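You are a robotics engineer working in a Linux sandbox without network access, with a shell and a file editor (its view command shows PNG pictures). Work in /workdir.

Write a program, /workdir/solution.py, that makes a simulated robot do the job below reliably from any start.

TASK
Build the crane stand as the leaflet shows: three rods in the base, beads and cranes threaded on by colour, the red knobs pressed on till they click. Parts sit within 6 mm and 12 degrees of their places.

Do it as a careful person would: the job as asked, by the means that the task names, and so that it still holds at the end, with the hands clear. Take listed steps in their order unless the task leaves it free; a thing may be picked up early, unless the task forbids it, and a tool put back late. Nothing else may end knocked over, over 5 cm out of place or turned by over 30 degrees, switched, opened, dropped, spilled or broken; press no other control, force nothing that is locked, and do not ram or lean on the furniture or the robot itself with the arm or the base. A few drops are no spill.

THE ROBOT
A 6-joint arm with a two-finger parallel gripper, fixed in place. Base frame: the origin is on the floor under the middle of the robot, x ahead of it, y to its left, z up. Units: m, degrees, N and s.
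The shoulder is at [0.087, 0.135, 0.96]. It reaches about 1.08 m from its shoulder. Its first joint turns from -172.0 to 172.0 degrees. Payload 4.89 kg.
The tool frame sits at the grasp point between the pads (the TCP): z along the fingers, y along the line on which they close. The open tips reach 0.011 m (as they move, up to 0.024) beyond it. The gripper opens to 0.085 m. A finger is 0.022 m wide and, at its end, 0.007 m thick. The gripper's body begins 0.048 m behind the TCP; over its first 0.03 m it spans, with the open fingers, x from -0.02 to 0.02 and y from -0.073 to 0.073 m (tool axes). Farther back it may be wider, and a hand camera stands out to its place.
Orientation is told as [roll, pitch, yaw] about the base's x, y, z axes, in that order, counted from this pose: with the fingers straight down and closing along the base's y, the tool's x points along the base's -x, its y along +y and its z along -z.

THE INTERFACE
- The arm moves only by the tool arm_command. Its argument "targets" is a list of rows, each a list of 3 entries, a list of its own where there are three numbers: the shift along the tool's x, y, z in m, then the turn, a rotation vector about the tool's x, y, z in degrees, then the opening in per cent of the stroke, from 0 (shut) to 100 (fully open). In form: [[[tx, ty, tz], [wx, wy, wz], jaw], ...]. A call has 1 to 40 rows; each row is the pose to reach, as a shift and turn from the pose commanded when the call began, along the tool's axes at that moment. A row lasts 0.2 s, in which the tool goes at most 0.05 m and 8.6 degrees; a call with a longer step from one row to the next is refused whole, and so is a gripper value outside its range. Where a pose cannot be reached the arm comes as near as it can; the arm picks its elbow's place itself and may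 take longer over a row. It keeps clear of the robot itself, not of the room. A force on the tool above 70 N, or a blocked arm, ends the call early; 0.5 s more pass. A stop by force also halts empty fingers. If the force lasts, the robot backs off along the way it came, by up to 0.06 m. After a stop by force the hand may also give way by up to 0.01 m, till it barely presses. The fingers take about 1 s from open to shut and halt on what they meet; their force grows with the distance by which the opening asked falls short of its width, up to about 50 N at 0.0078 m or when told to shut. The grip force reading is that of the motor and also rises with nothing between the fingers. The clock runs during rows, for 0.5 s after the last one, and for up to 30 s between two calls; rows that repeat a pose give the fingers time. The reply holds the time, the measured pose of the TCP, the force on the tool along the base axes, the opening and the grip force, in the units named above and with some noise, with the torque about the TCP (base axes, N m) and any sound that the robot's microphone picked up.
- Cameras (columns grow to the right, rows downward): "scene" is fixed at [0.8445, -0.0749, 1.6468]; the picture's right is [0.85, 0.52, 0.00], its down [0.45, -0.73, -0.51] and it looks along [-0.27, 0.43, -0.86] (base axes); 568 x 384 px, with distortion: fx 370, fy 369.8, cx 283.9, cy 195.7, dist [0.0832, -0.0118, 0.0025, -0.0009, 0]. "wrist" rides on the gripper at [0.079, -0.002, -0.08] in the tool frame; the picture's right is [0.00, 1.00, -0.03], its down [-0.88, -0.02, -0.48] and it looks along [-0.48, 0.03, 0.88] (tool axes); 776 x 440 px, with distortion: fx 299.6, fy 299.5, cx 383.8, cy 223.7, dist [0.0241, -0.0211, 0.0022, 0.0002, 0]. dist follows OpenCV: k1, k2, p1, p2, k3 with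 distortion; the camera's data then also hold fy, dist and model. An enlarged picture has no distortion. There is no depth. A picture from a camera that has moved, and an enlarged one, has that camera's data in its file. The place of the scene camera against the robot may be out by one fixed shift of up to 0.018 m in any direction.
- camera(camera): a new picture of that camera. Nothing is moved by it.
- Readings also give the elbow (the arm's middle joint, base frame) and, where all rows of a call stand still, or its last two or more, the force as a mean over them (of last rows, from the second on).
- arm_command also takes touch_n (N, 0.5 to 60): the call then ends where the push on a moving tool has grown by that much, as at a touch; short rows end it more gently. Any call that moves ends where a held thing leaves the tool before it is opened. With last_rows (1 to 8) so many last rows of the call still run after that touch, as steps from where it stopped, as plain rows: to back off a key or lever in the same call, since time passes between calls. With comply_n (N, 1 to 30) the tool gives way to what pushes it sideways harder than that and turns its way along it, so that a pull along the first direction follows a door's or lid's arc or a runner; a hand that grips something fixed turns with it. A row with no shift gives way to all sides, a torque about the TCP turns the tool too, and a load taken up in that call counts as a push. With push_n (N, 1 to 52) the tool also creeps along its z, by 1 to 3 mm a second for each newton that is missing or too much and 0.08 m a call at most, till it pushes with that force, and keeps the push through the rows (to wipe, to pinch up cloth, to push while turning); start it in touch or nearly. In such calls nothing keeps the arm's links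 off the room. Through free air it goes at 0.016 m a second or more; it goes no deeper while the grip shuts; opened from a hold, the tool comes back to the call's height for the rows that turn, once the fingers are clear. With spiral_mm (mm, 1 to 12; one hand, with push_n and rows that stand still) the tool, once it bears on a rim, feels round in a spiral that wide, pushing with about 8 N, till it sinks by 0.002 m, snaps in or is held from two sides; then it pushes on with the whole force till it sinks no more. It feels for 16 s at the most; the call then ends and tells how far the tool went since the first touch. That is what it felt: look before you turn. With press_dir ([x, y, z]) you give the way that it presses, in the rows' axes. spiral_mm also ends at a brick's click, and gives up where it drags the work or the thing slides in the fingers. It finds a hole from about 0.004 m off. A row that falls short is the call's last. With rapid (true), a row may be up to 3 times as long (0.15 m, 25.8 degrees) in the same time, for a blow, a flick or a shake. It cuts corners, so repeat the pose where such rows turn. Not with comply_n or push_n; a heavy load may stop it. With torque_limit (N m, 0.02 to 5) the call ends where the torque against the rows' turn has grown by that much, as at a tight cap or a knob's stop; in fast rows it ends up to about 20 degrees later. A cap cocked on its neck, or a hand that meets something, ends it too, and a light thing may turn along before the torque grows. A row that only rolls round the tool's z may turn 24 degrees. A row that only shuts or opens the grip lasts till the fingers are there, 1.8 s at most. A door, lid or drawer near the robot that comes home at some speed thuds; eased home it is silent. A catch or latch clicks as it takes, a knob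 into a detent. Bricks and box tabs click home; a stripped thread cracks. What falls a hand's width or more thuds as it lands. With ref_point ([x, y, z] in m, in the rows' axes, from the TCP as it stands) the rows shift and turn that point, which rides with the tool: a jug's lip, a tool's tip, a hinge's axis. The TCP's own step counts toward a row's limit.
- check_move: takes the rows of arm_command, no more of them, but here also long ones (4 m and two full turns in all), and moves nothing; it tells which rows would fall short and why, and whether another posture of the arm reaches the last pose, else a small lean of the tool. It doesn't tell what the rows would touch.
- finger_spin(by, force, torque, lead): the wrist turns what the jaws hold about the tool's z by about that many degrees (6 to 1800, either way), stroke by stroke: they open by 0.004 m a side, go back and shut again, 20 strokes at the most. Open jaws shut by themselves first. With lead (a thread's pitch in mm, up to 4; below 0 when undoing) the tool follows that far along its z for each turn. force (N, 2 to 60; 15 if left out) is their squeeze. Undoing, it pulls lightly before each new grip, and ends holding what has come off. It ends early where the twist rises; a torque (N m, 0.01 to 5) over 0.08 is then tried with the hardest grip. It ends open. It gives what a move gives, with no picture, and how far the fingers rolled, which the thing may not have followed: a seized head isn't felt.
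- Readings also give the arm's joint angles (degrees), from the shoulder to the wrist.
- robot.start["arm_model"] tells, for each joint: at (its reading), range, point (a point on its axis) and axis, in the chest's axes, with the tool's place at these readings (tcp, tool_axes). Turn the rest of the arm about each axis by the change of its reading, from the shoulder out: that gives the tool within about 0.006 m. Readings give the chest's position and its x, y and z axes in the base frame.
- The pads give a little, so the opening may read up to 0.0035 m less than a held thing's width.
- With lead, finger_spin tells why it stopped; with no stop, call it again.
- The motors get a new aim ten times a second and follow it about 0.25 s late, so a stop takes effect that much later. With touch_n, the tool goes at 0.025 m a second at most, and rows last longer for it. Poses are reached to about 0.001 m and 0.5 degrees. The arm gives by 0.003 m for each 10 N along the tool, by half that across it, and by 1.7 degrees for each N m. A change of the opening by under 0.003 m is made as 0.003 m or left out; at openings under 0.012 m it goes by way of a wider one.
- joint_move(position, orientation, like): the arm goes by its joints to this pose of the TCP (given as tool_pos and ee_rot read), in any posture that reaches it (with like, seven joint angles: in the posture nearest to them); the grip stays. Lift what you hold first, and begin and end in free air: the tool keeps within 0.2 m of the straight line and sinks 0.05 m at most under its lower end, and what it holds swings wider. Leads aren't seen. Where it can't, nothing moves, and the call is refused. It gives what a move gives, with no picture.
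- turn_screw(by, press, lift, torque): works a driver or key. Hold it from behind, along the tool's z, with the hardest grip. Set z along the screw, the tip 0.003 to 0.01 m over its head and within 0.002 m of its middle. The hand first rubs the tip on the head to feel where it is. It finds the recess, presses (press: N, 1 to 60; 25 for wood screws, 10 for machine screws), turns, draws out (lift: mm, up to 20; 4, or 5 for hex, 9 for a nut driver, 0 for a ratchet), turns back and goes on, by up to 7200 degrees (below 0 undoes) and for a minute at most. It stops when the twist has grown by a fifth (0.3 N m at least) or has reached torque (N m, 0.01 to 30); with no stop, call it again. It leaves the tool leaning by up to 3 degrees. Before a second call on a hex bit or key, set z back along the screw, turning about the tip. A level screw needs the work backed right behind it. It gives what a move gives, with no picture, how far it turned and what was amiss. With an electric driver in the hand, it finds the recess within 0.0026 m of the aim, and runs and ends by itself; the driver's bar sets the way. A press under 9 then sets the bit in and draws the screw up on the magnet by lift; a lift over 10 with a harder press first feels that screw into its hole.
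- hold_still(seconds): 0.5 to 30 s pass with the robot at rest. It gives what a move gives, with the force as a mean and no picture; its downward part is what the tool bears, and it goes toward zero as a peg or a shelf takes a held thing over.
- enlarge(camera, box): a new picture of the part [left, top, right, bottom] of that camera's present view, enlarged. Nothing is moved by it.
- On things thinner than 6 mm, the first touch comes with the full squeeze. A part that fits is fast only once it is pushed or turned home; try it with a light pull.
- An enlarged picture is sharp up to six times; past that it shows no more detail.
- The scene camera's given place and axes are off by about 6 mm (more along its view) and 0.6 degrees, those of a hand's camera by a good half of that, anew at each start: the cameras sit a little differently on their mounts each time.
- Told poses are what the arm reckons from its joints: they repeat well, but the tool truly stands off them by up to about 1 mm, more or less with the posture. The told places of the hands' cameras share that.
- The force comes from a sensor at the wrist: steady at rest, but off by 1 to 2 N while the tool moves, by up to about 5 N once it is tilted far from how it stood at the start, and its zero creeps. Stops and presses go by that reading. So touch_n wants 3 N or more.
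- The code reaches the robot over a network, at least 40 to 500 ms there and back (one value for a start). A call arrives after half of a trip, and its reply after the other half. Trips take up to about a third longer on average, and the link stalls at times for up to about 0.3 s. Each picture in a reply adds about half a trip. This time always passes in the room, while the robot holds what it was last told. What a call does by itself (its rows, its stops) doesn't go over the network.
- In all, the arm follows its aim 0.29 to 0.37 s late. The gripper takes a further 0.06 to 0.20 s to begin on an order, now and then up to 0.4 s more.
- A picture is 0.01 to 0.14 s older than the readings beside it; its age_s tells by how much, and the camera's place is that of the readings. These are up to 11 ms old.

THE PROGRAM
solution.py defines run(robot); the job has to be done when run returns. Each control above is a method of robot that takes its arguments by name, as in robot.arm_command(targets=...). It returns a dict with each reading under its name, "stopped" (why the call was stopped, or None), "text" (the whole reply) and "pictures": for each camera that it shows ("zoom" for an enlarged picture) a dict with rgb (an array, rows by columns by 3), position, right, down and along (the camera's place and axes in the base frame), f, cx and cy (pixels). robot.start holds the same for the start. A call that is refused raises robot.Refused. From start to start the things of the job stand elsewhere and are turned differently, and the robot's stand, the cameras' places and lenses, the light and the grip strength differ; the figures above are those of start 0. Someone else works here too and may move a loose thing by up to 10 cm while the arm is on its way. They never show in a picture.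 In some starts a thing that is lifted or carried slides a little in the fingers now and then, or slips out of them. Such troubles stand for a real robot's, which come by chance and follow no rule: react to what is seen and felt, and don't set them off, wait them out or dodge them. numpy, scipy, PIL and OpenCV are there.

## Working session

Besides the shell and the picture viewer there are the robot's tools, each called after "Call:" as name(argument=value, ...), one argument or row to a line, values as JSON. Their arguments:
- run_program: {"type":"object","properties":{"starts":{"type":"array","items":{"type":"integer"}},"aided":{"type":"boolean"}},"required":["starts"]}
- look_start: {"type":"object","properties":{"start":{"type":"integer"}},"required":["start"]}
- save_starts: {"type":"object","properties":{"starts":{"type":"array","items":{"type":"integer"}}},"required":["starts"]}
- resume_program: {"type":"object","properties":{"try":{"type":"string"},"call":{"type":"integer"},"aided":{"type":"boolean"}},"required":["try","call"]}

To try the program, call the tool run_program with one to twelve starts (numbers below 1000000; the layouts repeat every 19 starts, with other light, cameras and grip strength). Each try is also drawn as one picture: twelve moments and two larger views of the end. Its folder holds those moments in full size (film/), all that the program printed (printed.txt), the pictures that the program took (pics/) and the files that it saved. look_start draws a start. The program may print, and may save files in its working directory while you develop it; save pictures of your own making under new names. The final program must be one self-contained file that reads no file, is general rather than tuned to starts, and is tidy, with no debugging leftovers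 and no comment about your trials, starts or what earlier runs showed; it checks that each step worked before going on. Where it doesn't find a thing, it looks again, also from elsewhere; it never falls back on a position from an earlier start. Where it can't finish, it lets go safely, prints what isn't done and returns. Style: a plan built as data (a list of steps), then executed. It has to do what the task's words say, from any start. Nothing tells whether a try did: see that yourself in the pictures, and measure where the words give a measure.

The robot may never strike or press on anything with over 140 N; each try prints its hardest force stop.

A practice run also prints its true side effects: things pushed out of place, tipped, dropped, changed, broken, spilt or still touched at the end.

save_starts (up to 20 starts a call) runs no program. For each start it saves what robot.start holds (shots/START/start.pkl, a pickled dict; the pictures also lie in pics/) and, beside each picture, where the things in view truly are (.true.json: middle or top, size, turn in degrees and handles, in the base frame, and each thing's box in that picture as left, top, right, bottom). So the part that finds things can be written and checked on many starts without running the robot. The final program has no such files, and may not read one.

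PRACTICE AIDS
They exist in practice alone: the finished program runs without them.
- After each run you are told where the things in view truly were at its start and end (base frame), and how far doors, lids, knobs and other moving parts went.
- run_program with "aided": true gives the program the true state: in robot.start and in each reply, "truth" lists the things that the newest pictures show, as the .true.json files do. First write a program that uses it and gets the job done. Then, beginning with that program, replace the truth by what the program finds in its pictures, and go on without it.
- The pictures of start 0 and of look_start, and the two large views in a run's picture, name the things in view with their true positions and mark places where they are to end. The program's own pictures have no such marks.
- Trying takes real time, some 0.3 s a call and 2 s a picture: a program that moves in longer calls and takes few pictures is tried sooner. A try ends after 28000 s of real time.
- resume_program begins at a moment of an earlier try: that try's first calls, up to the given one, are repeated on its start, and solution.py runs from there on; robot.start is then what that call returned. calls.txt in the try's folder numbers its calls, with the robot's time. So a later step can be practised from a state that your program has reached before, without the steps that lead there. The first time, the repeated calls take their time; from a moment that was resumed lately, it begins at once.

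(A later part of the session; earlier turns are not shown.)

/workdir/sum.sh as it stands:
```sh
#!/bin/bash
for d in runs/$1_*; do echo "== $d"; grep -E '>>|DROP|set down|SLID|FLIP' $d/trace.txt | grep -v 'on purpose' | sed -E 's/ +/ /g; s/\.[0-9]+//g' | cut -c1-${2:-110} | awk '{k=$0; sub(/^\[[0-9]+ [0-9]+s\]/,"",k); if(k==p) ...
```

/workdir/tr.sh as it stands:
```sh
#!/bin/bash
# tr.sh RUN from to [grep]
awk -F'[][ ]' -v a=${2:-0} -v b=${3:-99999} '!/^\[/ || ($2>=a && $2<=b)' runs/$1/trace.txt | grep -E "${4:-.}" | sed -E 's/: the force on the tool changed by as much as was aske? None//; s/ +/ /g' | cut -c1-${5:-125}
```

Call:
run_program(
  starts=[2000,2001,2002,2003,2004,2005,2006,2007,2008,2009,2010,2011],
)

```text
start 2000: the program ran to its end; ended at 884 s after 453 calls; force stops 0; side effects: none; picture: runs/029_start2000/film.png
truly, at the start (base frame, m): slate crane base middle [0.54, 0.425, 0.745], turned -74.0 degrees; brass rod middle [0.769, 0.387, 0.811], turned -21.0 degrees; white paper bead middle [0.786, 0.315, 0.752], turned 82.0 degrees; small red crane middle [0.336, 0.779, 0.763], turned 45.0 degrees; white paper bead middle [0.718, 0.373, 0.752], turned -53.0 degrees; small green crane middle [0.134, 0.653, 0.763], turned 48.0 degrees; brass rod middle [0.818, 0.36, 0.811], turned 59.0 degrees; white paper bead middle [0.744, 0.222, 0.752], turned -66.0 degrees; small yellow crane middle [0.349, 0.625, 0.763], turned 45.0 degrees; white paper bead middle [0.792, 0.144, 0.752], turned -161.0 degrees; small orange crane middle [0.278, 0.554, 0.763], turned 45.0 degrees; brass rod middle [0.86, 0.357, 0.811], turned -95.0 degrees; white paper bead middle [0.695, 0.266, 0.752], turned -84.0 degrees; small purple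 crane middle [0.42, 0.696, 0.763], turned 45.0 degrees; white paper bead middle [0.89, 0.295, 0.752], turned -140.0 degrees; small blue crane middle [0.265, 0.708, 0.763], turned 45.0 degrees
truly, at the end (base frame, m): slate crane base middle [0.54, 0.425, 0.745], turned -74.0 degrees; white paper bead middle [0.541, 0.425, 0.828], turned 60.0 degrees; small red crane middle [0.509, 0.536, 0.808], turned -74.0 degrees; white paper bead middle [0.51, 0.537, 0.828], turned -23.0 degrees; small green crane middle [0.509, 0.536, 0.865], turned -75.0 degrees; white paper bead middle [0.573, 0.314, 0.828], turned -101.0 degrees; small yellow crane middle [0.541, 0.425, 0.808], turned -75.0 degrees; white paper bead middle [0.509, 0.536, 0.771], turned -109.0 degrees; small orange crane middle [0.541, 0.425, 0.865], turned -74.0 degrees; white paper bead middle [0.541, 0.424, 0.771], turned -80.0 degrees; small purple crane middle [0.572, 0.313, 0.808], turned -75.0 degrees; white paper bead middle [0.573, 0.313, 0.771], turned -142.0 degrees; small blue crane middle [0.572, 0.313, 0.865], turned -74.0 degrees; red end knob middle [0.572, 0.313, 0.885], turned 92.0 degrees; red end knob middle [0.541, 0.425, 0.885], turned -85.0 degrees; red end knob middle [0.509, 0.536, 0.885], turned 19.0 degrees
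The crane stand is built.

start 2001: the program ran to its end; ended at 974 s after 473 calls; force stops 0; side effects: none; picture: runs/029_start2001/film.png
truly, at the start (base frame, m): slate crane base middle [0.616, 0.486, 0.761], turned -23.0 degrees; brass rod middle [0.886, 0.489, 0.828], turned -7.0 degrees; white paper bead middle [0.856, 0.193, 0.768], turned -177.0 degrees; small red crane middle [0.527, 0.858, 0.771], turned 117.0 degrees; white paper bead middle [0.808, 0.409, 0.768], turned 87.0 degrees; small blue crane middle [0.329, 0.759, 0.779], turned 49.0 degrees; brass rod middle [0.925, 0.417, 0.828], turned 109.0 degrees; white paper bead middle [0.845, 0.315, 0.768], turned 27.0 degrees; small yellow crane middle [0.42, 0.681, 0.779], turned 49.0 degrees; white paper bead middle [0.865, 0.384, 0.768], turned 67.0 degrees; small orange crane middle [0.354, 0.604, 0.779], turned 49.0 degrees; brass rod middle [0.949, 0.413, 0.828], turned 84.0 degrees; white paper bead middle [0.939, 0.263, 0.768], turned 22.0 degrees; small purple crane middle [0.486, 0.758, 0.779], turned 49.0 degrees; white paper bead middle [0.813, 0.214, 0.768], turned -113.0 degrees; small green crane middle [0.205, 0.707, 0.779], turned -63.0 degrees
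truly, at the end (base frame, m): slate crane base middle [0.616, 0.486, 0.761], turned -23.0 degrees; white paper bead middle [0.616, 0.487, 0.788], turned -144.0 degrees; small red crane middle [0.508, 0.532, 0.825], turned -23.0 degrees; white paper bead middle [0.617, 0.487, 0.845], turned 161.0 degrees; small blue crane middle [0.508, 0.532, 0.882], turned -25.0 degrees; white paper bead middle [0.509, 0.532, 0.788], turned 68.0 degrees; small yellow crane middle [0.616, 0.486, 0.825], turned -23.0 degrees; white paper bead middle [0.508, 0.532, 0.845], turned 158.0 degrees; small orange crane middle [0.617, 0.486, 0.882], turned -24.0 degrees; white paper bead middle [0.725, 0.441, 0.845], turned 37.0 degrees; small purple crane middle [0.724, 0.44, 0.825], turned -23.0 degrees; white paper bead middle [0.724, 0.441, 0.788], turned -80.0 degrees; small green crane middle [0.724, 0.44, 0.882], turned -24.0 degrees; red end knob middle [0.616, 0.487, 0.902], turned -91.0 degrees; red end knob middle [0.724, 0.44, 0.902], turned -39.0 degrees; red end knob middle [0.508, 0.533, 0.902], turned -9.0 degrees
The crane stand is built.

start 2002: the program ran to its end; ended at 801 s after 430 calls; force stops 0; side effects: none; picture: runs/029_start2002/film.png
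truly, at the start (base frame, m): slate crane base middle [0.521, 0.347, 0.748], turned -135.0 degrees; brass rod middle [0.839, 0.204, 0.814], turned 60.0 degrees; white paper bead middle [0.672, 0.143, 0.747], turned 89.0 degrees; small red crane middle [0.455, 0.74, 0.758], turned -179.0 degrees; white paper bead middle [0.746, -0.037, 0.755], turned 53.0 degrees; small blue crane middle [0.325, 0.581, 0.766], turned 45.0 degrees; brass rod middle [0.852, 0.174, 0.814], turned -116.0 degrees; white paper bead middle [0.757, 0.038, 0.755], turned 176.0 degrees; small yellow crane middle [0.406, 0.498, 0.766], turned 45.0 degrees; white paper bead middle [0.812, 0.127, 0.755], turned -26.0 degrees; small orange crane middle [0.336, 0.429, 0.766], turned 45.0 degrees; brass rod middle [0.904, 0.172, 0.814], turned -45.0 degrees; white paper bead middle [0.89, 0.06, 0.755], turned 9.0 degrees; small purple crane middle [0.477, 0.568, 0.766], turned 45.0 degrees; white paper bead middle [0.887, 0.097, 0.755], turned 21.0 degrees; small green crane middle [0.255, 0.512, 0.766], turned 45.0 degrees
truly, at the end (base frame, m): slate crane base middle [0.521, 0.347, 0.748], turned -135.0 degrees; white paper bead middle [0.522, 0.347, 0.774], turned 115.0 degrees; small red crane middle [0.441, 0.267, 0.811], turned 44.0 degrees; white paper bead middle [0.44, 0.267, 0.774], turned 80.0 degrees; small blue crane middle [0.441, 0.267, 0.867], turned 45.0 degrees; white paper bead middle [0.602, 0.427, 0.774], turned -134.0 degrees; small yellow crane middle [0.522, 0.347, 0.811], turned 43.0 degrees; white paper bead middle [0.441, 0.267, 0.83], turned 19.0 degrees; small orange crane middle [0.522, 0.348, 0.867], turned 45.0 degrees; white paper bead middle [0.522, 0.348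, 0.83], turned 84.0 degrees; small purple crane middle [0.602, 0.427, 0.811], turned 46.0 degrees; white paper bead middle [0.603, 0.428, 0.83], turned 19.0 degrees; small green crane middle [0.603, 0.428, 0.867], turned 45.0 degrees; red end knob middle [0.441, 0.267, 0.886], turned -69.0 degrees; red end knob middle [0.602, 0.428, 0.886], turned -161.0 degrees; red end knob middle [0.522, 0.347, 0.886], turned 89.0 degrees
The crane stand is built.

start 2003: the program ran to its end; ended at 1131 s after 554 calls; force stops 0; side effects: none; picture: runs/029_start2003/film.png
truly, at the start (base frame, m): slate crane base middle [0.583, 0.466, 0.757], turned -39.0 degrees; brass rod middle [0.823, 0.335, 0.821], turned -83.0 degrees; white paper bead middle [0.746, 0.243, 0.764], turned -69.0 degrees; small red crane middle [0.391, 0.788, 0.774], turned 49.0 degrees; white paper bead middle [0.714, 0.209, 0.764], turned -103.0 degrees; small green crane middle [0.181, 0.67, 0.767], turned 120.0 degrees; brass rod middle [0.852, 0.302, 0.821], turned -34.0 degrees; white paper bead middle [0.82, 0.165, 0.764], turned -75.0 degrees; small yellow crane middle [0.414, 0.642, 0.774], turned 49.0 degrees; white paper bead middle [0.785, 0.299, 0.764], turned -171.0 degrees; small blue crane middle [0.329, 0.715, 0.774], turned 49.0 degrees; brass rod middle [0.905, 0.292, 0.821], turned -27.0 degrees; white paper bead middle [0.871, 0.158, 0.764], turned 27.0 degrees; small orange crane middle [0.352, 0.569, 0.774], turned 49.0 degrees; white paper bead middle [0.851, 0.228, 0.764], turned 48.0 degrees; small purple crane middle [0.477, 0.715, 0.774], turned 49.0 degrees
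truly, at the end (base frame, m): slate crane base middle [0.583, 0.466, 0.757], turned -39.0 degrees; white paper bead middle [0.583, 0.467, 0.837], turned -98.0 degrees; small red crane middle [0.497, 0.536, 0.818], turned -39.0 degrees; small green crane middle [0.497, 0.536, 0.872], turned -39.0 degrees; white paper bead middle [0.583, 0.466, 0.782], turned -32.0 degrees; small yellow crane middle [0.583, 0.467, 0.818], turned -39.0 degrees; white paper bead middle [0.497, 0.536, 0.837], turned 174.0 degrees; small blue crane middle [0.583, 0.466, 0.872], turned -39.0 degrees; white paper bead middle [0.497, 0.536, 0.782], turned 66.0 degrees; small orange crane middle [0.668, 0.397, 0.818], turned -39.0 degrees; white paper bead middle [0.669, 0.396, 0.837], turned 48.0 degrees; small purple crane middle [0.668, 0.397, 0.872], turned -44.0 degrees; red end knob middle [0.669, 0.397, 0.891], turned -159.0 degrees; red end knob middle [0.497, 0.536, 0.891], turned 5.0 degrees; red end knob middle [0.583, 0.466, 0.891], turned -111.0 degrees; crane stand leaflet middle [0.831, 0.655, 0.877], turned -34.0 degrees
The crane stand is built.

start 2004: the program ran to its end; ended at 995 s after 434 calls; force stops 0; side effects: none; picture: runs/029_start2004/film.png
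truly, at the start (base frame, m): slate crane base middle [0.644, 0.416, 0.745], turned -169.0 degrees; brass rod middle [0.891, 0.308, 0.811], turned 21.0 degrees; white paper bead middle [0.762, 0.191, 0.752], turned 69.0 degrees; small red crane middle [0.46, 0.769, 0.763], turned 35.0 degrees; white paper bead middle [0.835, 0.29, 0.752], turned -39.0 degrees; small blue crane middle [0.379, 0.712, 0.763], turned 35.0 degrees; brass rod middle [0.941, 0.286, 0.811], turned 172.0 degrees; white paper bead middle [0.824, 0.05, 0.752], turned -109.0 degrees; small yellow crane middle [0.445, 0.616, 0.763], turned 35.0 degrees; white paper bead middle [0.885, 0.278, 0.752], turned -29.0 degrees; small orange crane middle [0.363, 0.56, 0.763], turned 35.0 degrees; brass rod middle [0.991, 0.215, 0.811], turned 92.0 degrees; white paper bead middle [0.874, 0.068, 0.752], turned 154.0 degrees; small green crane middle [0.297, 0.656, 0.763], turned 35.0 degrees; white paper bead middle [0.915, 0.199, 0.752], turned 132.0 degrees; small purple crane middle [0.527, 0.673, 0.763], turned 35.0 degrees
truly, at the end (base frame, m): slate crane base middle [0.644, 0.416, 0.745], turned -169.0 degrees; white paper bead middle [0.644, 0.416, 0.771], turned 95.0 degrees; small red crane middle [0.531, 0.394, 0.808], turned 11.0 degrees; white paper bead middle [0.532, 0.394, 0.771], turned -46.0 degrees; small blue crane middle [0.531, 0.394, 0.864], turned 11.0 degrees; white paper bead middle [0.531, 0.394, 0.828], turned -82.0 degrees; small yellow crane middle [0.644, 0.416, 0.808], turned 10.0 degrees; white paper bead middle [0.757, 0.438, 0.828], turned -59.0 degrees; small orange crane middle [0.644, 0.416, 0.864], turned 11.0 degrees; white paper bead middle [0.757,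 0.438, 0.771], turned -159.0 degrees; small green crane middle [0.757, 0.438, 0.808], turned 11.0 degrees; white paper bead middle [0.644, 0.416, 0.828], turned 162.0 degrees; small purple crane middle [0.757, 0.438, 0.864], turned 11.0 degrees; red end knob middle [0.644, 0.416, 0.884], turned -142.0 degrees; red end knob middle [0.757, 0.438, 0.884], turned -38.0 degrees; red end knob middle [0.531, 0.394, 0.884], turned 146.0 degrees
The crane stand is built.

start 2005: the program ran to its end; ended at 876 s after 444 calls; force stops 0; side effects: none; picture: runs/029_start2005/film.png
truly, at the start (base frame, m): slate crane base middle [0.634, 0.502, 0.747], turned -76.0 degrees; brass rod middle [0.906, 0.363, 0.811], turned 158.0 degrees; white paper bead middle [0.769, 0.332, 0.746], turned -17.0 degrees; small red crane middle [0.482, 0.818, 0.765], turned 37.0 degrees; white paper bead middle [0.822, 0.183, 0.754], turned 96.0 degrees; small green crane middle [0.246, 0.713, 0.757], turned -52.0 degrees; brass rod middle [0.94, 0.323, 0.811], turned 100.0 degrees; white paper bead middle [0.804, 0.242, 0.754], turned -70.0 degrees; small yellow crane middle [0.473, 0.67, 0.765], turned 37.0 degrees; white paper bead middle [0.878, 0.18, 0.754], turned 146.0 degrees; small blue crane middle [0.406, 0.76, 0.765], turned 37.0 degrees; brass rod middle [0.979, 0.285, 0.811], turned 6.0 degrees; white paper bead middle [0.887, 0.279, 0.754], turned 113.0 degrees; small orange crane middle [0.327, 0.6, 0.757], turned 175.0 degrees; white paper bead middle [0.776, 0.123, 0.754], turned -173.0 degrees; small purple crane middle [0.55, 0.728, 0.765], turned 37.0 degrees
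truly, at the end (base frame, m): slate crane base middle [0.634, 0.502, 0.747], turned -76.0 degrees; white paper bead middle [0.607, 0.609, 0.773], turned 19.0 degrees; small red crane middle [0.606, 0.61, 0.808], turned -73.0 degrees; white paper bead middle [0.661, 0.395, 0.773], turned 124.0 degrees; small green crane middle [0.607, 0.609, 0.862], turned -78.0 degrees; white paper bead middle [0.634, 0.502, 0.827], turned 9.0 degrees; small yellow crane middle [0.634, 0.502, 0.808], turned -75.0 degrees; white paper bead middle [0.662, 0.394, 0.827], turned 163.0 degrees; small blue crane middle [0.634, 0.502, 0.862], turned -76.0 degrees; white paper bead middle [0.607, 0.609, 0.827], turned 99.0 degrees; small orange crane middle [0.661, 0.394, 0.808], turned -76.0 degrees; white paper bead middle [0.634, 0.503, 0.773], turned -130.0 degrees; small purple crane middle [0.66, 0.395, 0.862], turned -76.0 degrees; red end knob middle [0.607, 0.609, 0.882], turned -27.0 degrees; red end knob middle [0.634, 0.502, 0.882], turned 145.0 degrees; red end knob middle [0.661, 0.395, 0.881], turned 41.0 degrees
The crane stand is built.

start 2006: the program ran to its end; ended at 987 s after 455 calls; force stops 0; side effects: none; picture: runs/029_start2006/film.png
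truly, at the start (base frame, m): slate crane base middle [0.618, 0.525, 0.747], turned -152.0 degrees; brass rod middle [0.888, 0.376, 0.811], turned 13.0 degrees; white paper bead middle [0.787, 0.246, 0.754], turned -155.0 degrees; small red crane middle [0.451, 0.78, 0.765], turned 43.0 degrees; white paper bead middle [0.852, 0.322, 0.754], turned 136.0 degrees; small purple crane middle [0.538, 0.86, 0.757], turned 68.0 degrees; brass rod middle [0.931, 0.344, 0.811], turned -75.0 degrees; white paper bead middle [0.699, 0.248, 0.754], turned 95.0 degrees; small yellow crane middle [0.459, 0.633, 0.765], turned 43.0 degrees; white paper bead middle [0.83, 0.277, 0.754], turned -14.0 degrees; small orange crane middle [0.389, 0.567, 0.765], turned 43.0 degrees; brass rod middle [0.964, 0.262, 0.811], turned 101.0 degrees; white paper bead middle [0.903, 0.17, 0.754], turned 121.0 degrees; small blue crane middle [0.382, 0.714, 0.765], turned 43.0 degrees; white paper bead middle [0.951, 0.288, 0.754], turned -151.0 degrees; small green crane middle [0.312, 0.649, 0.765], turned 43.0 degrees
truly, at the end (base frame, m): slate crane base middle [0.618, 0.526, 0.747], turned -152.0 degrees; white paper bead middle [0.521, 0.474, 0.827], turned -139.0 degrees; small red crane middle [0.521, 0.473, 0.808], turned 28.0 degrees; white paper bead middle [0.618, 0.526, 0.827], turned 166.0 degrees; small purple crane middle [0.521, 0.474, 0.862], turned 31.0 degrees; white paper bead middle [0.716, 0.578, 0.773], turned 104.0 degrees; small yellow crane middle [0.618, 0.525, 0.808], turned 28.0 degrees; white paper bead middle [0.618, 0.526, 0.773], turned 10.0 degrees; small orange crane middle [0.618, 0.525, 0.862], turned 29.0 degrees; brass rod middle [0.715, 0.578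, 0.811], turned 115.0 degrees; white paper bead middle [0.522, 0.474, 0.773], turned 145.0 degrees; small blue crane middle [0.715, 0.578, 0.808], turned 28.0 degrees; white paper bead middle [0.715, 0.578, 0.827], turned -106.0 degrees; small green crane middle [0.715, 0.577, 0.862], turned 30.0 degrees; red end knob middle [0.715, 0.578, 0.882], turned -11.0 degrees; red end knob middle [0.521, 0.473, 0.881], turned 41.0 degrees
The crane stand is built.

start 2007: the program ran to its end; ended at 860 s after 433 calls; force stops 0; side effects: none; picture: runs/029_start2007/film.png
truly, at the start (base frame, m): slate crane base middle [0.595, 0.427, 0.761], turned -85.0 degrees; brass rod middle [0.869, 0.307, 0.829], turned -115.0 degrees; white paper bead middle [0.678, 0.212, 0.768], turned 37.0 degrees; small red crane middle [0.466, 0.849, 0.771], turned -93.0 degrees; white paper bead middle [0.822, 0.264, 0.768], turned 157.0 degrees; small blue crane middle [0.324, 0.694, 0.779], turned 45.0 degrees; brass rod middle [0.895, 0.276, 0.829], turned 109.0 degrees; white paper bead middle [0.752, 0.178, 0.768], turned 155.0 degrees; small yellow crane middle [0.408, 0.609, 0.779], turned 45.0 degrees; white paper bead middle [0.784, 0.207, 0.768], turned -130.0 degrees; small orange crane middle [0.336, 0.537, 0.779], turned 45.0 degrees; brass rod middle [0.924, 0.215, 0.829], turned 178.0 degrees; white paper bead middle [0.786, 0.11, 0.768], turned 136.0 degrees; small purple crane middle [0.48, 0.681, 0.779], turned 45.0 degrees; white paper bead middle [0.711, 0.11, 0.768], turned -21.0 degrees; small green crane middle [0.169, 0.673, 0.772], turned -162.0 degrees
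truly, at the end (base frame, m): slate crane base middle [0.595, 0.427, 0.761], turned -85.0 degrees; white paper bead middle [0.596, 0.428, 0.846], turned 67.0 degrees; small red crane middle [0.585, 0.544, 0.825], turned -87.0 degrees; white paper bead middle [0.606, 0.31, 0.788], turned 159.0 degrees; small blue crane middle [0.585, 0.545, 0.883], turned -85.0 degrees; white paper bead middle [0.595, 0.428, 0.788], turned -169.0 degrees; small yellow crane middle [0.595, 0.427, 0.825], turned -85.0 degrees; white paper bead middle [0.586, 0.545, 0.846], turned -99.0 degrees; small orange crane middle [0.595, 0.427, 0.883], turned -86.0 degrees; white paper bead middle [0.605, 0.31, 0.846], turned 106.0 degrees; small purple crane middle [0.605, 0.31, 0.825], turned -85.0 degrees; white paper bead middle [0.585, 0.545, 0.788], turned 5.0 degrees; small green crane middle [0.606, 0.31, 0.883], turned -86.0 degrees; red end knob middle [0.586, 0.545, 0.903], turned 28.0 degrees; red end knob middle [0.595, 0.428, 0.903], turned 141.0 degrees; red end knob middle [0.605, 0.31, 0.903], turned -139.0 degrees
The crane stand is built.

start 2008: the program ran to its end; ended at 925 s after 470 calls; force stops 0; side effects: none; picture: runs/029_start2008/film.png
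truly, at the start (base frame, m): slate crane base middle [0.569, 0.34, 0.757], turned 23.0 degrees; brass rod middle [0.789, 0.161, 0.821], turned 117.0 degrees; white paper bead middle [0.701, 0.02, 0.763], turned 89.0 degrees; small red crane middle [0.436, 0.641, 0.774], turned 39.0 degrees; white paper bead middle [0.755, 0.157, 0.763], turned -130.0 degrees; small green crane middle [0.285, 0.52, 0.774], turned 39.0 degrees; brass rod middle [0.821, 0.156, 0.821], turned 79.0 degrees; white paper bead middle [0.769, -0.11, 0.763], turned 78.0 degrees; small yellow crane middle [0.432, 0.492, 0.774], turned 39.0 degrees; white paper bead middle [0.753, -0.046, 0.763], turned -77.0 degrees; small orange crane middle [0.356, 0.431, 0.774], turned 39.0 degrees; brass rod middle [0.872, 0.092, 0.821], turned 10.0 degrees; white paper bead middle [0.795, -0.068, 0.763], turned -166.0 degrees; small purple crane middle [0.507, 0.552, 0.774], turned 39.0 degrees; white paper bead middle [0.842, -0.037, 0.763], turned 176.0 degrees; small blue crane middle [0.36, 0.581, 0.774], turned 39.0 degrees
truly, at the end (base frame, m): slate crane base middle [0.569, 0.34, 0.757], turned 23.0 degrees; white paper bead middle [0.671, 0.385, 0.838], turned 136.0 degrees; small red crane middle [0.466, 0.295, 0.818], turned 24.0 degrees; white paper bead middle [0.672, 0.385, 0.782], turned -110.0 degrees; small green crane middle [0.466, 0.295, 0.873], turned 25.0 degrees; white paper bead middle [0.569, 0.34, 0.838], turned 109.0 degrees; small yellow crane middle [0.568, 0.34, 0.818], turned 23.0 degrees; white paper bead middle [0.568, 0.339, 0.782], turned -44.0 degrees; small orange crane middle [0.568, 0.34, 0.873], turned 21.0 degrees; brass rod middle [0.672, 0.385, 0.821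], turned 26.0 degrees; white paper bead middle [0.466, 0.296, 0.782], turned -155.0 degrees; small purple crane middle [0.672, 0.385, 0.818], turned 23.0 degrees; white paper bead middle [0.466, 0.295, 0.838], turned -153.0 degrees; small blue crane middle [0.672, 0.384, 0.873], turned 23.0 degrees; red end knob middle [0.569, 0.34, 0.892], turned -116.0 degrees; red end knob middle [0.672, 0.385, 0.894], turned 92.0 degrees
The crane stand is built.

start 2009: the program ran to its end; ended at 891 s after 434 calls; force stops 0; side effects: none; picture: runs/029_start2009/film.png
truly, at the start (base frame, m): slate crane base middle [0.659, 0.363, 0.761], turned 107.0 degrees; brass rod middle [0.883, 0.31, 0.825], turned -178.0 degrees; white paper bead middle [0.788, 0.09, 0.768], turned -9.0 degrees; small red crane middle [0.529, 0.812, 0.771], turned 43.0 degrees; white paper bead middle [0.828, 0.241, 0.768], turned 118.0 degrees; small green crane middle [0.316, 0.574, 0.779], turned 46.0 degrees; brass rod middle [0.933, 0.283, 0.825], turned 15.0 degrees; white paper bead middle [0.863, 0.159, 0.768], turned 12.0 degrees; small yellow crane middle [0.466, 0.565, 0.779], turned 46.0 degrees; white paper bead middle [0.879, 0.201, 0.768], turned -150.0 degrees; small orange crane middle [0.399, 0.496, 0.779], turned 46.0 degrees; brass rod middle [0.98, 0.233, 0.825], turned 78.0 degrees; white paper bead middle [0.806, 0.204, 0.768], turned -137.0 degrees; small blue crane middle [0.383, 0.644, 0.779], turned 46.0 degrees; white paper bead middle [0.966, 0.162, 0.768], turned -77.0 degrees; small purple crane middle [0.614, 0.745, 0.771], turned 152.0 degrees
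truly, at the end (base frame, m): slate crane base middle [0.659, 0.363, 0.761], turned 107.0 degrees; white paper bead middle [0.627, 0.469, 0.787], turned 15.0 degrees; small red crane middle [0.627, 0.469, 0.822], turned -74.0 degrees; white paper bead middle [0.691, 0.256, 0.787], turned 177.0 degrees; small green crane middle [0.628, 0.47, 0.877], turned -74.0 degrees; white paper bead middle [0.627, 0.47, 0.842], turned -18.0 degrees; small yellow crane middle [0.659, 0.362, 0.822], turned -74.0 degrees; white paper bead middle [0.66, 0.363, 0.787], turned -147.0 degrees; small orange crane middle [0.659, 0.363, 0.877], turned -73.0 degrees; white paper bead middle [0.66, 0.363, 0.842], turned -96.0 degrees; small blue crane middle [0.692, 0.255, 0.822], turned -74.0 degrees; white paper bead middle [0.692, 0.255, 0.842], turned -61.0 degrees; small purple crane middle [0.692, 0.256, 0.877], turned -73.0 degrees; red end knob middle [0.627, 0.47, 0.896], turned 43.0 degrees; red end knob middle [0.659, 0.363, 0.896], turned 92.0 degrees; red end knob middle [0.692, 0.256, 0.896], turned -149.0 degrees
The crane stand is built.

start 2010: the program ran to its end; ended at 821 s after 433 calls; force stops 0; side effects: none; picture: runs/029_start2010/film.png
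truly, at the start (base frame, m): slate crane base middle [0.63, 0.366, 0.747], turned -140.0 degrees; brass rod middle [0.818, 0.327, 0.812], turned 122.0 degrees; white paper bead middle [0.702, 0.235, 0.754], turned -88.0 degrees; small red crane middle [0.415, 0.722, 0.765], turned 46.0 degrees; white paper bead middle [0.788, 0.296, 0.754], turned -56.0 degrees; small blue crane middle [0.347, 0.652, 0.765], turned 46.0 degrees; brass rod middle [0.871, 0.261, 0.812], turned -7.0 degrees; white paper bead middle [0.756, 0.175, 0.754], turned 0.0 degrees; small yellow crane middle [0.428, 0.572, 0.765], turned 46.0 degrees; white paper bead middle [0.701, 0.134, 0.754], turned 18.0 degrees; small purple crane middle [0.528, 0.768, 0.757], turned 36.0 degrees; brass rod middle [0.93, 0.217, 0.812], turned 68.0 degrees; white paper bead middle [0.774, 0.247, 0.754], turned 74.0 degrees; small orange crane middle [0.36, 0.502, 0.765], turned 46.0 degrees; white paper bead middle [0.871, 0.237, 0.754], turned -86.0 degrees; small green crane middle [0.279, 0.583, 0.765], turned 46.0 degrees
truly, at the end (base frame, m): slate crane base middle [0.63, 0.366, 0.747], turned -140.0 degrees; white paper bead middle [0.63, 0.366, 0.828], turned -105.0 degrees; small red crane middle [0.716, 0.439, 0.809], turned -140.0 degrees; white paper bead middle [0.631, 0.366, 0.773], turned -50.0 degrees; small blue crane middle [0.716, 0.439, 0.864], turned -140.0 degrees; small yellow crane middle [0.631, 0.366, 0.809], turned -139.0 degrees; white paper bead middle [0.716, 0.438, 0.773], turned 52.0 degrees; small purple crane middle [0.63, 0.366, 0.864], turned -139.0 degrees; white paper bead middle [0.716, 0.439, 0.828], turned 105.0 degrees; small orange crane middle [0.544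, 0.293, 0.809], turned -140.0 degrees; white paper bead middle [0.545, 0.293, 0.828], turned -70.0 degrees; small green crane middle [0.545, 0.293, 0.864], turned -140.0 degrees; red end knob middle [0.716, 0.439, 0.885], turned -124.0 degrees; red end knob middle [0.545, 0.293, 0.883], turned 88.0 degrees; red end knob middle [0.631, 0.366, 0.885], turned 16.0 degrees; crane board middle [0.387, 0.612, 0.743], turned -44.0 degrees
The crane stand is built.

start 2011: the program ran to its end; ended at 1394 s after 572 calls; force stops 0; side effects: crane knob1 on the floor; picture: runs/029_start2011/film.png
truly, at the start (base frame, m): slate crane base middle [0.596, 0.529, 0.748], turned 49.0 degrees; brass rod middle [0.896, 0.333, 0.811], turned 0.0 degrees; white paper bead middle [0.727, 0.208, 0.755], turned 152.0 degrees; small red crane middle [0.562, 0.838, 0.758], turned 124.0 degrees; white paper bead middle [0.815, 0.359, 0.747], turned 95.0 degrees; small green crane middle [0.254, 0.701, 0.758], turned 146.0 degrees; brass rod middle [0.924, 0.323, 0.811], turned 54.0 degrees; white paper bead middle [0.773, 0.177, 0.755], turned -88.0 degrees; small yellow crane middle [0.473, 0.635, 0.765], turned 51.0 degrees; white paper bead middle [0.9, 0.249, 0.755], turned -155.0 degrees; small orange crane middle [0.413, 0.561, 0.765], turned 51.0 degrees; brass rod middle [0.984, 0.255, 0.811], turned -159.0 degrees; white paper bead middle [0.843, 0.128, 0.755], turned -88.0 degrees; small purple crane middle [0.532, 0.709, 0.765], turned 51.0 degrees; white paper bead middle [0.9, 0.147, 0.755], turned -22.0 degrees; small blue crane middle [0.324, 0.762, 0.76], turned -78.0 degrees
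truly, at the end (base frame, m): slate crane base middle [0.596, 0.529, 0.748], turned 49.0 degrees; white paper bead middle [0.669, 0.613, 0.828], turned -173.0 degrees; small red crane middle [0.524, 0.446, 0.808], turned 49.0 degrees; white paper bead middle [0.668, 0.613, 0.773], turned 102.0 degrees; small green crane middle [0.524, 0.446, 0.862], turned 49.0 degrees; white paper bead middle [0.524, 0.446, 0.828], turned -58.0 degrees; small yellow crane middle [0.596, 0.529, 0.808], turned 49.0 degrees; white paper bead middle [0.596, 0.529, 0.828], turned -92.0 degrees; small orange crane middle [0.596, 0.53, 0.862], turned 49.0 degrees; brass rod middle [0.668, 0.612, 0.811], turned -142.0 degrees; white paper bead middle [0.524, 0.446, 0.773], turned -57.0 degrees; small purple crane middle [0.668, 0.612, 0.808], turned 49.0 degrees; white paper bead middle [0.596, 0.53, 0.773], turned -4.0 degrees; small blue crane middle [0.668, 0.612, 0.862], turned 58.0 degrees; red end knob middle [0.523, 0.446, 0.881], turned -53.0 degrees; red end knob middle [0.596, 0.529, 0.881], turned 75.0 degrees
Stopped: no knob is to be seen. Not done: put the knob (right); press the knob (right); straighten the cranes.
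```

```bash
cd /workdir; ./sum.sh 029 | grep -v 'is built'; for d in runs/029_*; do echo $(basename $d) $(grep -o "colours.*" $d/trace.txt | tr -d "',[]") snaps $(grep -c snap $d/trace.txt); done; ./tr.sh 029_start2011 395 470 | grep -v register
```

```text
== runs/029_start2000
[358 99s] >> put the knob (left): it is not where it was seen
== runs/029_start2001
== runs/029_start2002
== runs/029_start2003
[506 128s] >> straighten the cranes: the cranes are still askew
== runs/029_start2004
== runs/029_start2005
== runs/029_start2006
[41 36s] load SLID rod 0 [ 5 -0 -8] [-0 -2 0. ]
== runs/029_start2007
[81 44s] load SLID rod 0 [ -0 0 -11] [0 0 0. ]
== runs/029_start2008
[103 47s] >> put the bead (left): it slipped out of the fingers
== runs/029_start2009
== runs/029_start2010
== runs/029_start2011
[243 72s] >> put the bead (middle): it slipped out of the fingers
[410 136s] >> put the knob (left): it slipped out of the fingers
[454 141s] load SLID knob 0 [ 0 -0 -7] [0. 0 0. ]
[571 172s] >> Stopped: no knob is to be seen. Not done: put the knob (right); press the knob (right); straight
029_start2000 colours red yellow purple green orange blue snaps 3
029_start2001 colours red yellow purple blue orange green snaps 3
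029_start2002 colours red yellow purple blue orange green snaps 3
029_start2003 colours red yellow orange green blue purple snaps 3
029_start2004 colours red yellow green blue orange purple snaps 3
029_start2005 colours red yellow orange green blue purple snaps 3
029_start2006 colours red yellow blue purple orange green snaps 3
029_start2007 colours red yellow purple blue orange green snaps 3
029_start2008 colours red yellow purple green orange blue snaps 3
029_start2009 colours red yellow blue green orange purple snaps 3
029_start2010 colours red yellow orange blue purple green snaps 3
029_start2011 colours red yellow purple green orange blue snaps 2
[410 136s] >> put the knob (left): it slipped out of the fingers
[415 138s] measure knob score 0.95/0.95 at [787.85 274.15 742.67] lean 0.0 yaw -0.0 moved [ 0.25 -0.26 -2.75]
[415 138s] take cost 1 tilt 0 skew 0 open 26.7 in [ 0. 0. 29.] q [ 11. 52. 70. 122. 90. 41.]
[419 138s] taken gap 16.80 width 16.75
[423 138s] inplace green crane True 0.76/0.71 [-0.03 -0.16 0.35] [ 0.1 -0.62 0.15]
[423 138s] shape score 0.82/0.79 at [523.48 447.04 879.91] lean 0.0 yaw 0.0 moved [ 0.2 0.23 -0.53]
[424 139s] load kept knob 0.85 [-0.02 0. -0.02] [-0.01 0.01 -0. ]
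[424 139s] bore True 
[426 139s] lower True (0, 0) drop 0.0 vs seat [-0.44 0.2 -1.35] F [0.5 0.2 0.8] q [ 32. 27. 93. 120. 90. 2.]
[430 139s] inplace knob True 0.91/0.91 [-1.19 0.03 0. ] [0. 0. 0.]
[430 139s] STEP press the knob (left)
[438 139s] ! snap [-0.1 0.3 19.3] [522.8 446.7 914.7]
[440 139s] STEP put the knob (middle)
[445 141s] measure knob score 0.96/0.96 at [839.68 185.34 742.22] lean 0.0 yaw -0.0 moved [ 0.49 0.93 -2.34]
[445 141s] take cost 1 tilt 0 skew 0 open 26.7 in [ 0. 0. 29.] q [ 4. 55. 64. 119. 90. -41.]
[449 141s] taken gap 16.80 width 16.75
[453 141s] inplace orange crane True 0.78/0.75 [0.13 0.3 0.27] [ 0.11 -0.53 -0.1 ]
[453 141s] shape score 0.59/0.57 at [595.8 529.99 880.82] lean 0.2 yaw 0.0 moved [-0.04 -0.57 -0.24]
[454 141s] load SLID knob 0.88 [ 0.01 -0.01 -7.61] [0. 0.01 0. ]
[454 141s] bore True 
[456 141s] lower True (0, 0) drop 0.0 vs seat [-0.29 0.05 -0.79] F [ 0.7 -0.1 0.5] q [ 34. 40. 70. 110. 90. 4.]
[460 141s] inplace knob True 0.91/0.91 [-1.03 0.28 -0. ] [0. 0. 0.]
[460 141s] STEP press the knob (middle)
[468 141s] ! snap [-0.5 0.2 15.4] [596.3 530. 915. ]
[470 141s] STEP put the knob (right)
```

```bash
cd /workdir; ./tr.sh 029_start2011 360 410 'take|stopped|thud|measure'; ./tr.sh 029_start2003 420 560 'stroke|purple|stopped|>>' | head -40
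```

```text
[360 96s] measure knob score 0.97/0.96 at [801.54 227.44 742.62] lean 0.0 yaw 0.0 moved [ 0.35 1.5 -2.32]
[360 96s] take cost 1 tilt 0 skew 0 open 26.7 in [ 0. 0. 29.] q [ 7. 52. 71. 123. 90. -38.]
[364 96s] taken gap 16.30 width 16.75
[365 96s] ! stopped in row 10: the held thing left the tool; the commanded pose is thud [-0.3 -0.2 0. ] [662.1 341.8 884.5]
[366 96s] ! thud, thud, thud [0.2 0.2 0.2] [661.9 342. 884.6]
[434 108s] inplace purple crane True 0.67/0.64 [-1.74 0.02 4.01] [ 0.45 -0.78 0.3 ]
[434 108s] stroke purple crane 29.8 (38, array([ 17., 52., 50., 84., 80., -61.]))
[444 110s] inplace purple crane True 0.71/0.67 [-1.65 0.33 3.7 ] [ 0.2 -0.58 24.56]
[444 111s] stroke purple crane 5.2 (28, array([21., 57., 39., 76., 87., 99.]))
[454 113s] inplace purple crane True 0.73/0.70 [-1.62 0.41 3.92] [ 0.25 -0.53 -0.12]
[454 114s] stroke purple crane 5.3 (28, array([21., 57., 39., 76., 87., 99.]))
[464 116s] inplace purple crane True 0.72/0.70 [-1.78 0.44 3.99] [ 0.27 -0.51 0.05]
[464 116s] stroke purple crane 5.3 (28, array([21., 57., 39., 76., 87., 99.]))
[474 119s] inplace purple crane True 0.71/0.69 [-1.42 0.36 3.67] [ 0.29 -0.5 0.09]
[474 119s] stroke purple crane 5.2 (28, array([21., 57., 39., 76., 87., 99.]))
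[484 121s] inplace purple crane True 0.71/0.68 [-1.53 0.5 3.73] [ 0.29 -0.53 0.02]
[484 122s] stroke purple crane 5.1 (28, array([21., 57., 39., 76., 87., 99.]))
[494 124s] inplace purple crane True 0.73/0.71 [-1.54 0.36 3.79] [ 0.26 -0.53 -0.11]
[494 125s] stroke purple crane 5.3 (28, array([21., 57., 39., 76., 87., 99.]))
[504 127s] inplace purple crane True 0.73/0.70 [-1.78 0.42 3.83] [ 0.29 -0.52 0.1 ]
[504 128s] stroke purple crane 5.2 (28, array([21., 57., 39., 76., 87., 99.]))
[506 128s] >> straighten the cranes: the cranes are still askew
[514 130s] inplace purple crane True 0.77/0.75 [-1.82 0.36 4.16] [ 0.28 -0.49 -0.21]
[514 131s] stroke purple crane 5.4 (28, array([21., 57., 39., 76., 87., 99.]))
[524 132s] inplace purple crane True 0.76/0.73 [-1.92 0.42 4.18] [ 0.27 -0.5 0.01]
[524 133s] stroke purple crane 5.4 (28, array([21., 57., 39., 76., 87., 99.]))
[534 135s] inplace purple crane True 0.76/0.73 [-1.19 0.11 3.54] [ 0.22 -0.6 0.05]
[534 136s] stroke purple crane 5.3 (28, array([21., 57., 39., 76., 87., 99.]))
[544 138s] inplace purple crane True 0.76/0.75 [-1.8 0.12 3.94] [ 0.21 -0.44 0.19]
[544 138s] stroke purple crane 5.1 (28, array([21., 57., 39., 76., 87., 99.]))
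[554 141s] inplace purple crane True 0.76/0.75 [-1.98 0.32 4.35] [ 0.27 -0.45 0.15]
[554 141s] >> The crane stand is built.
```

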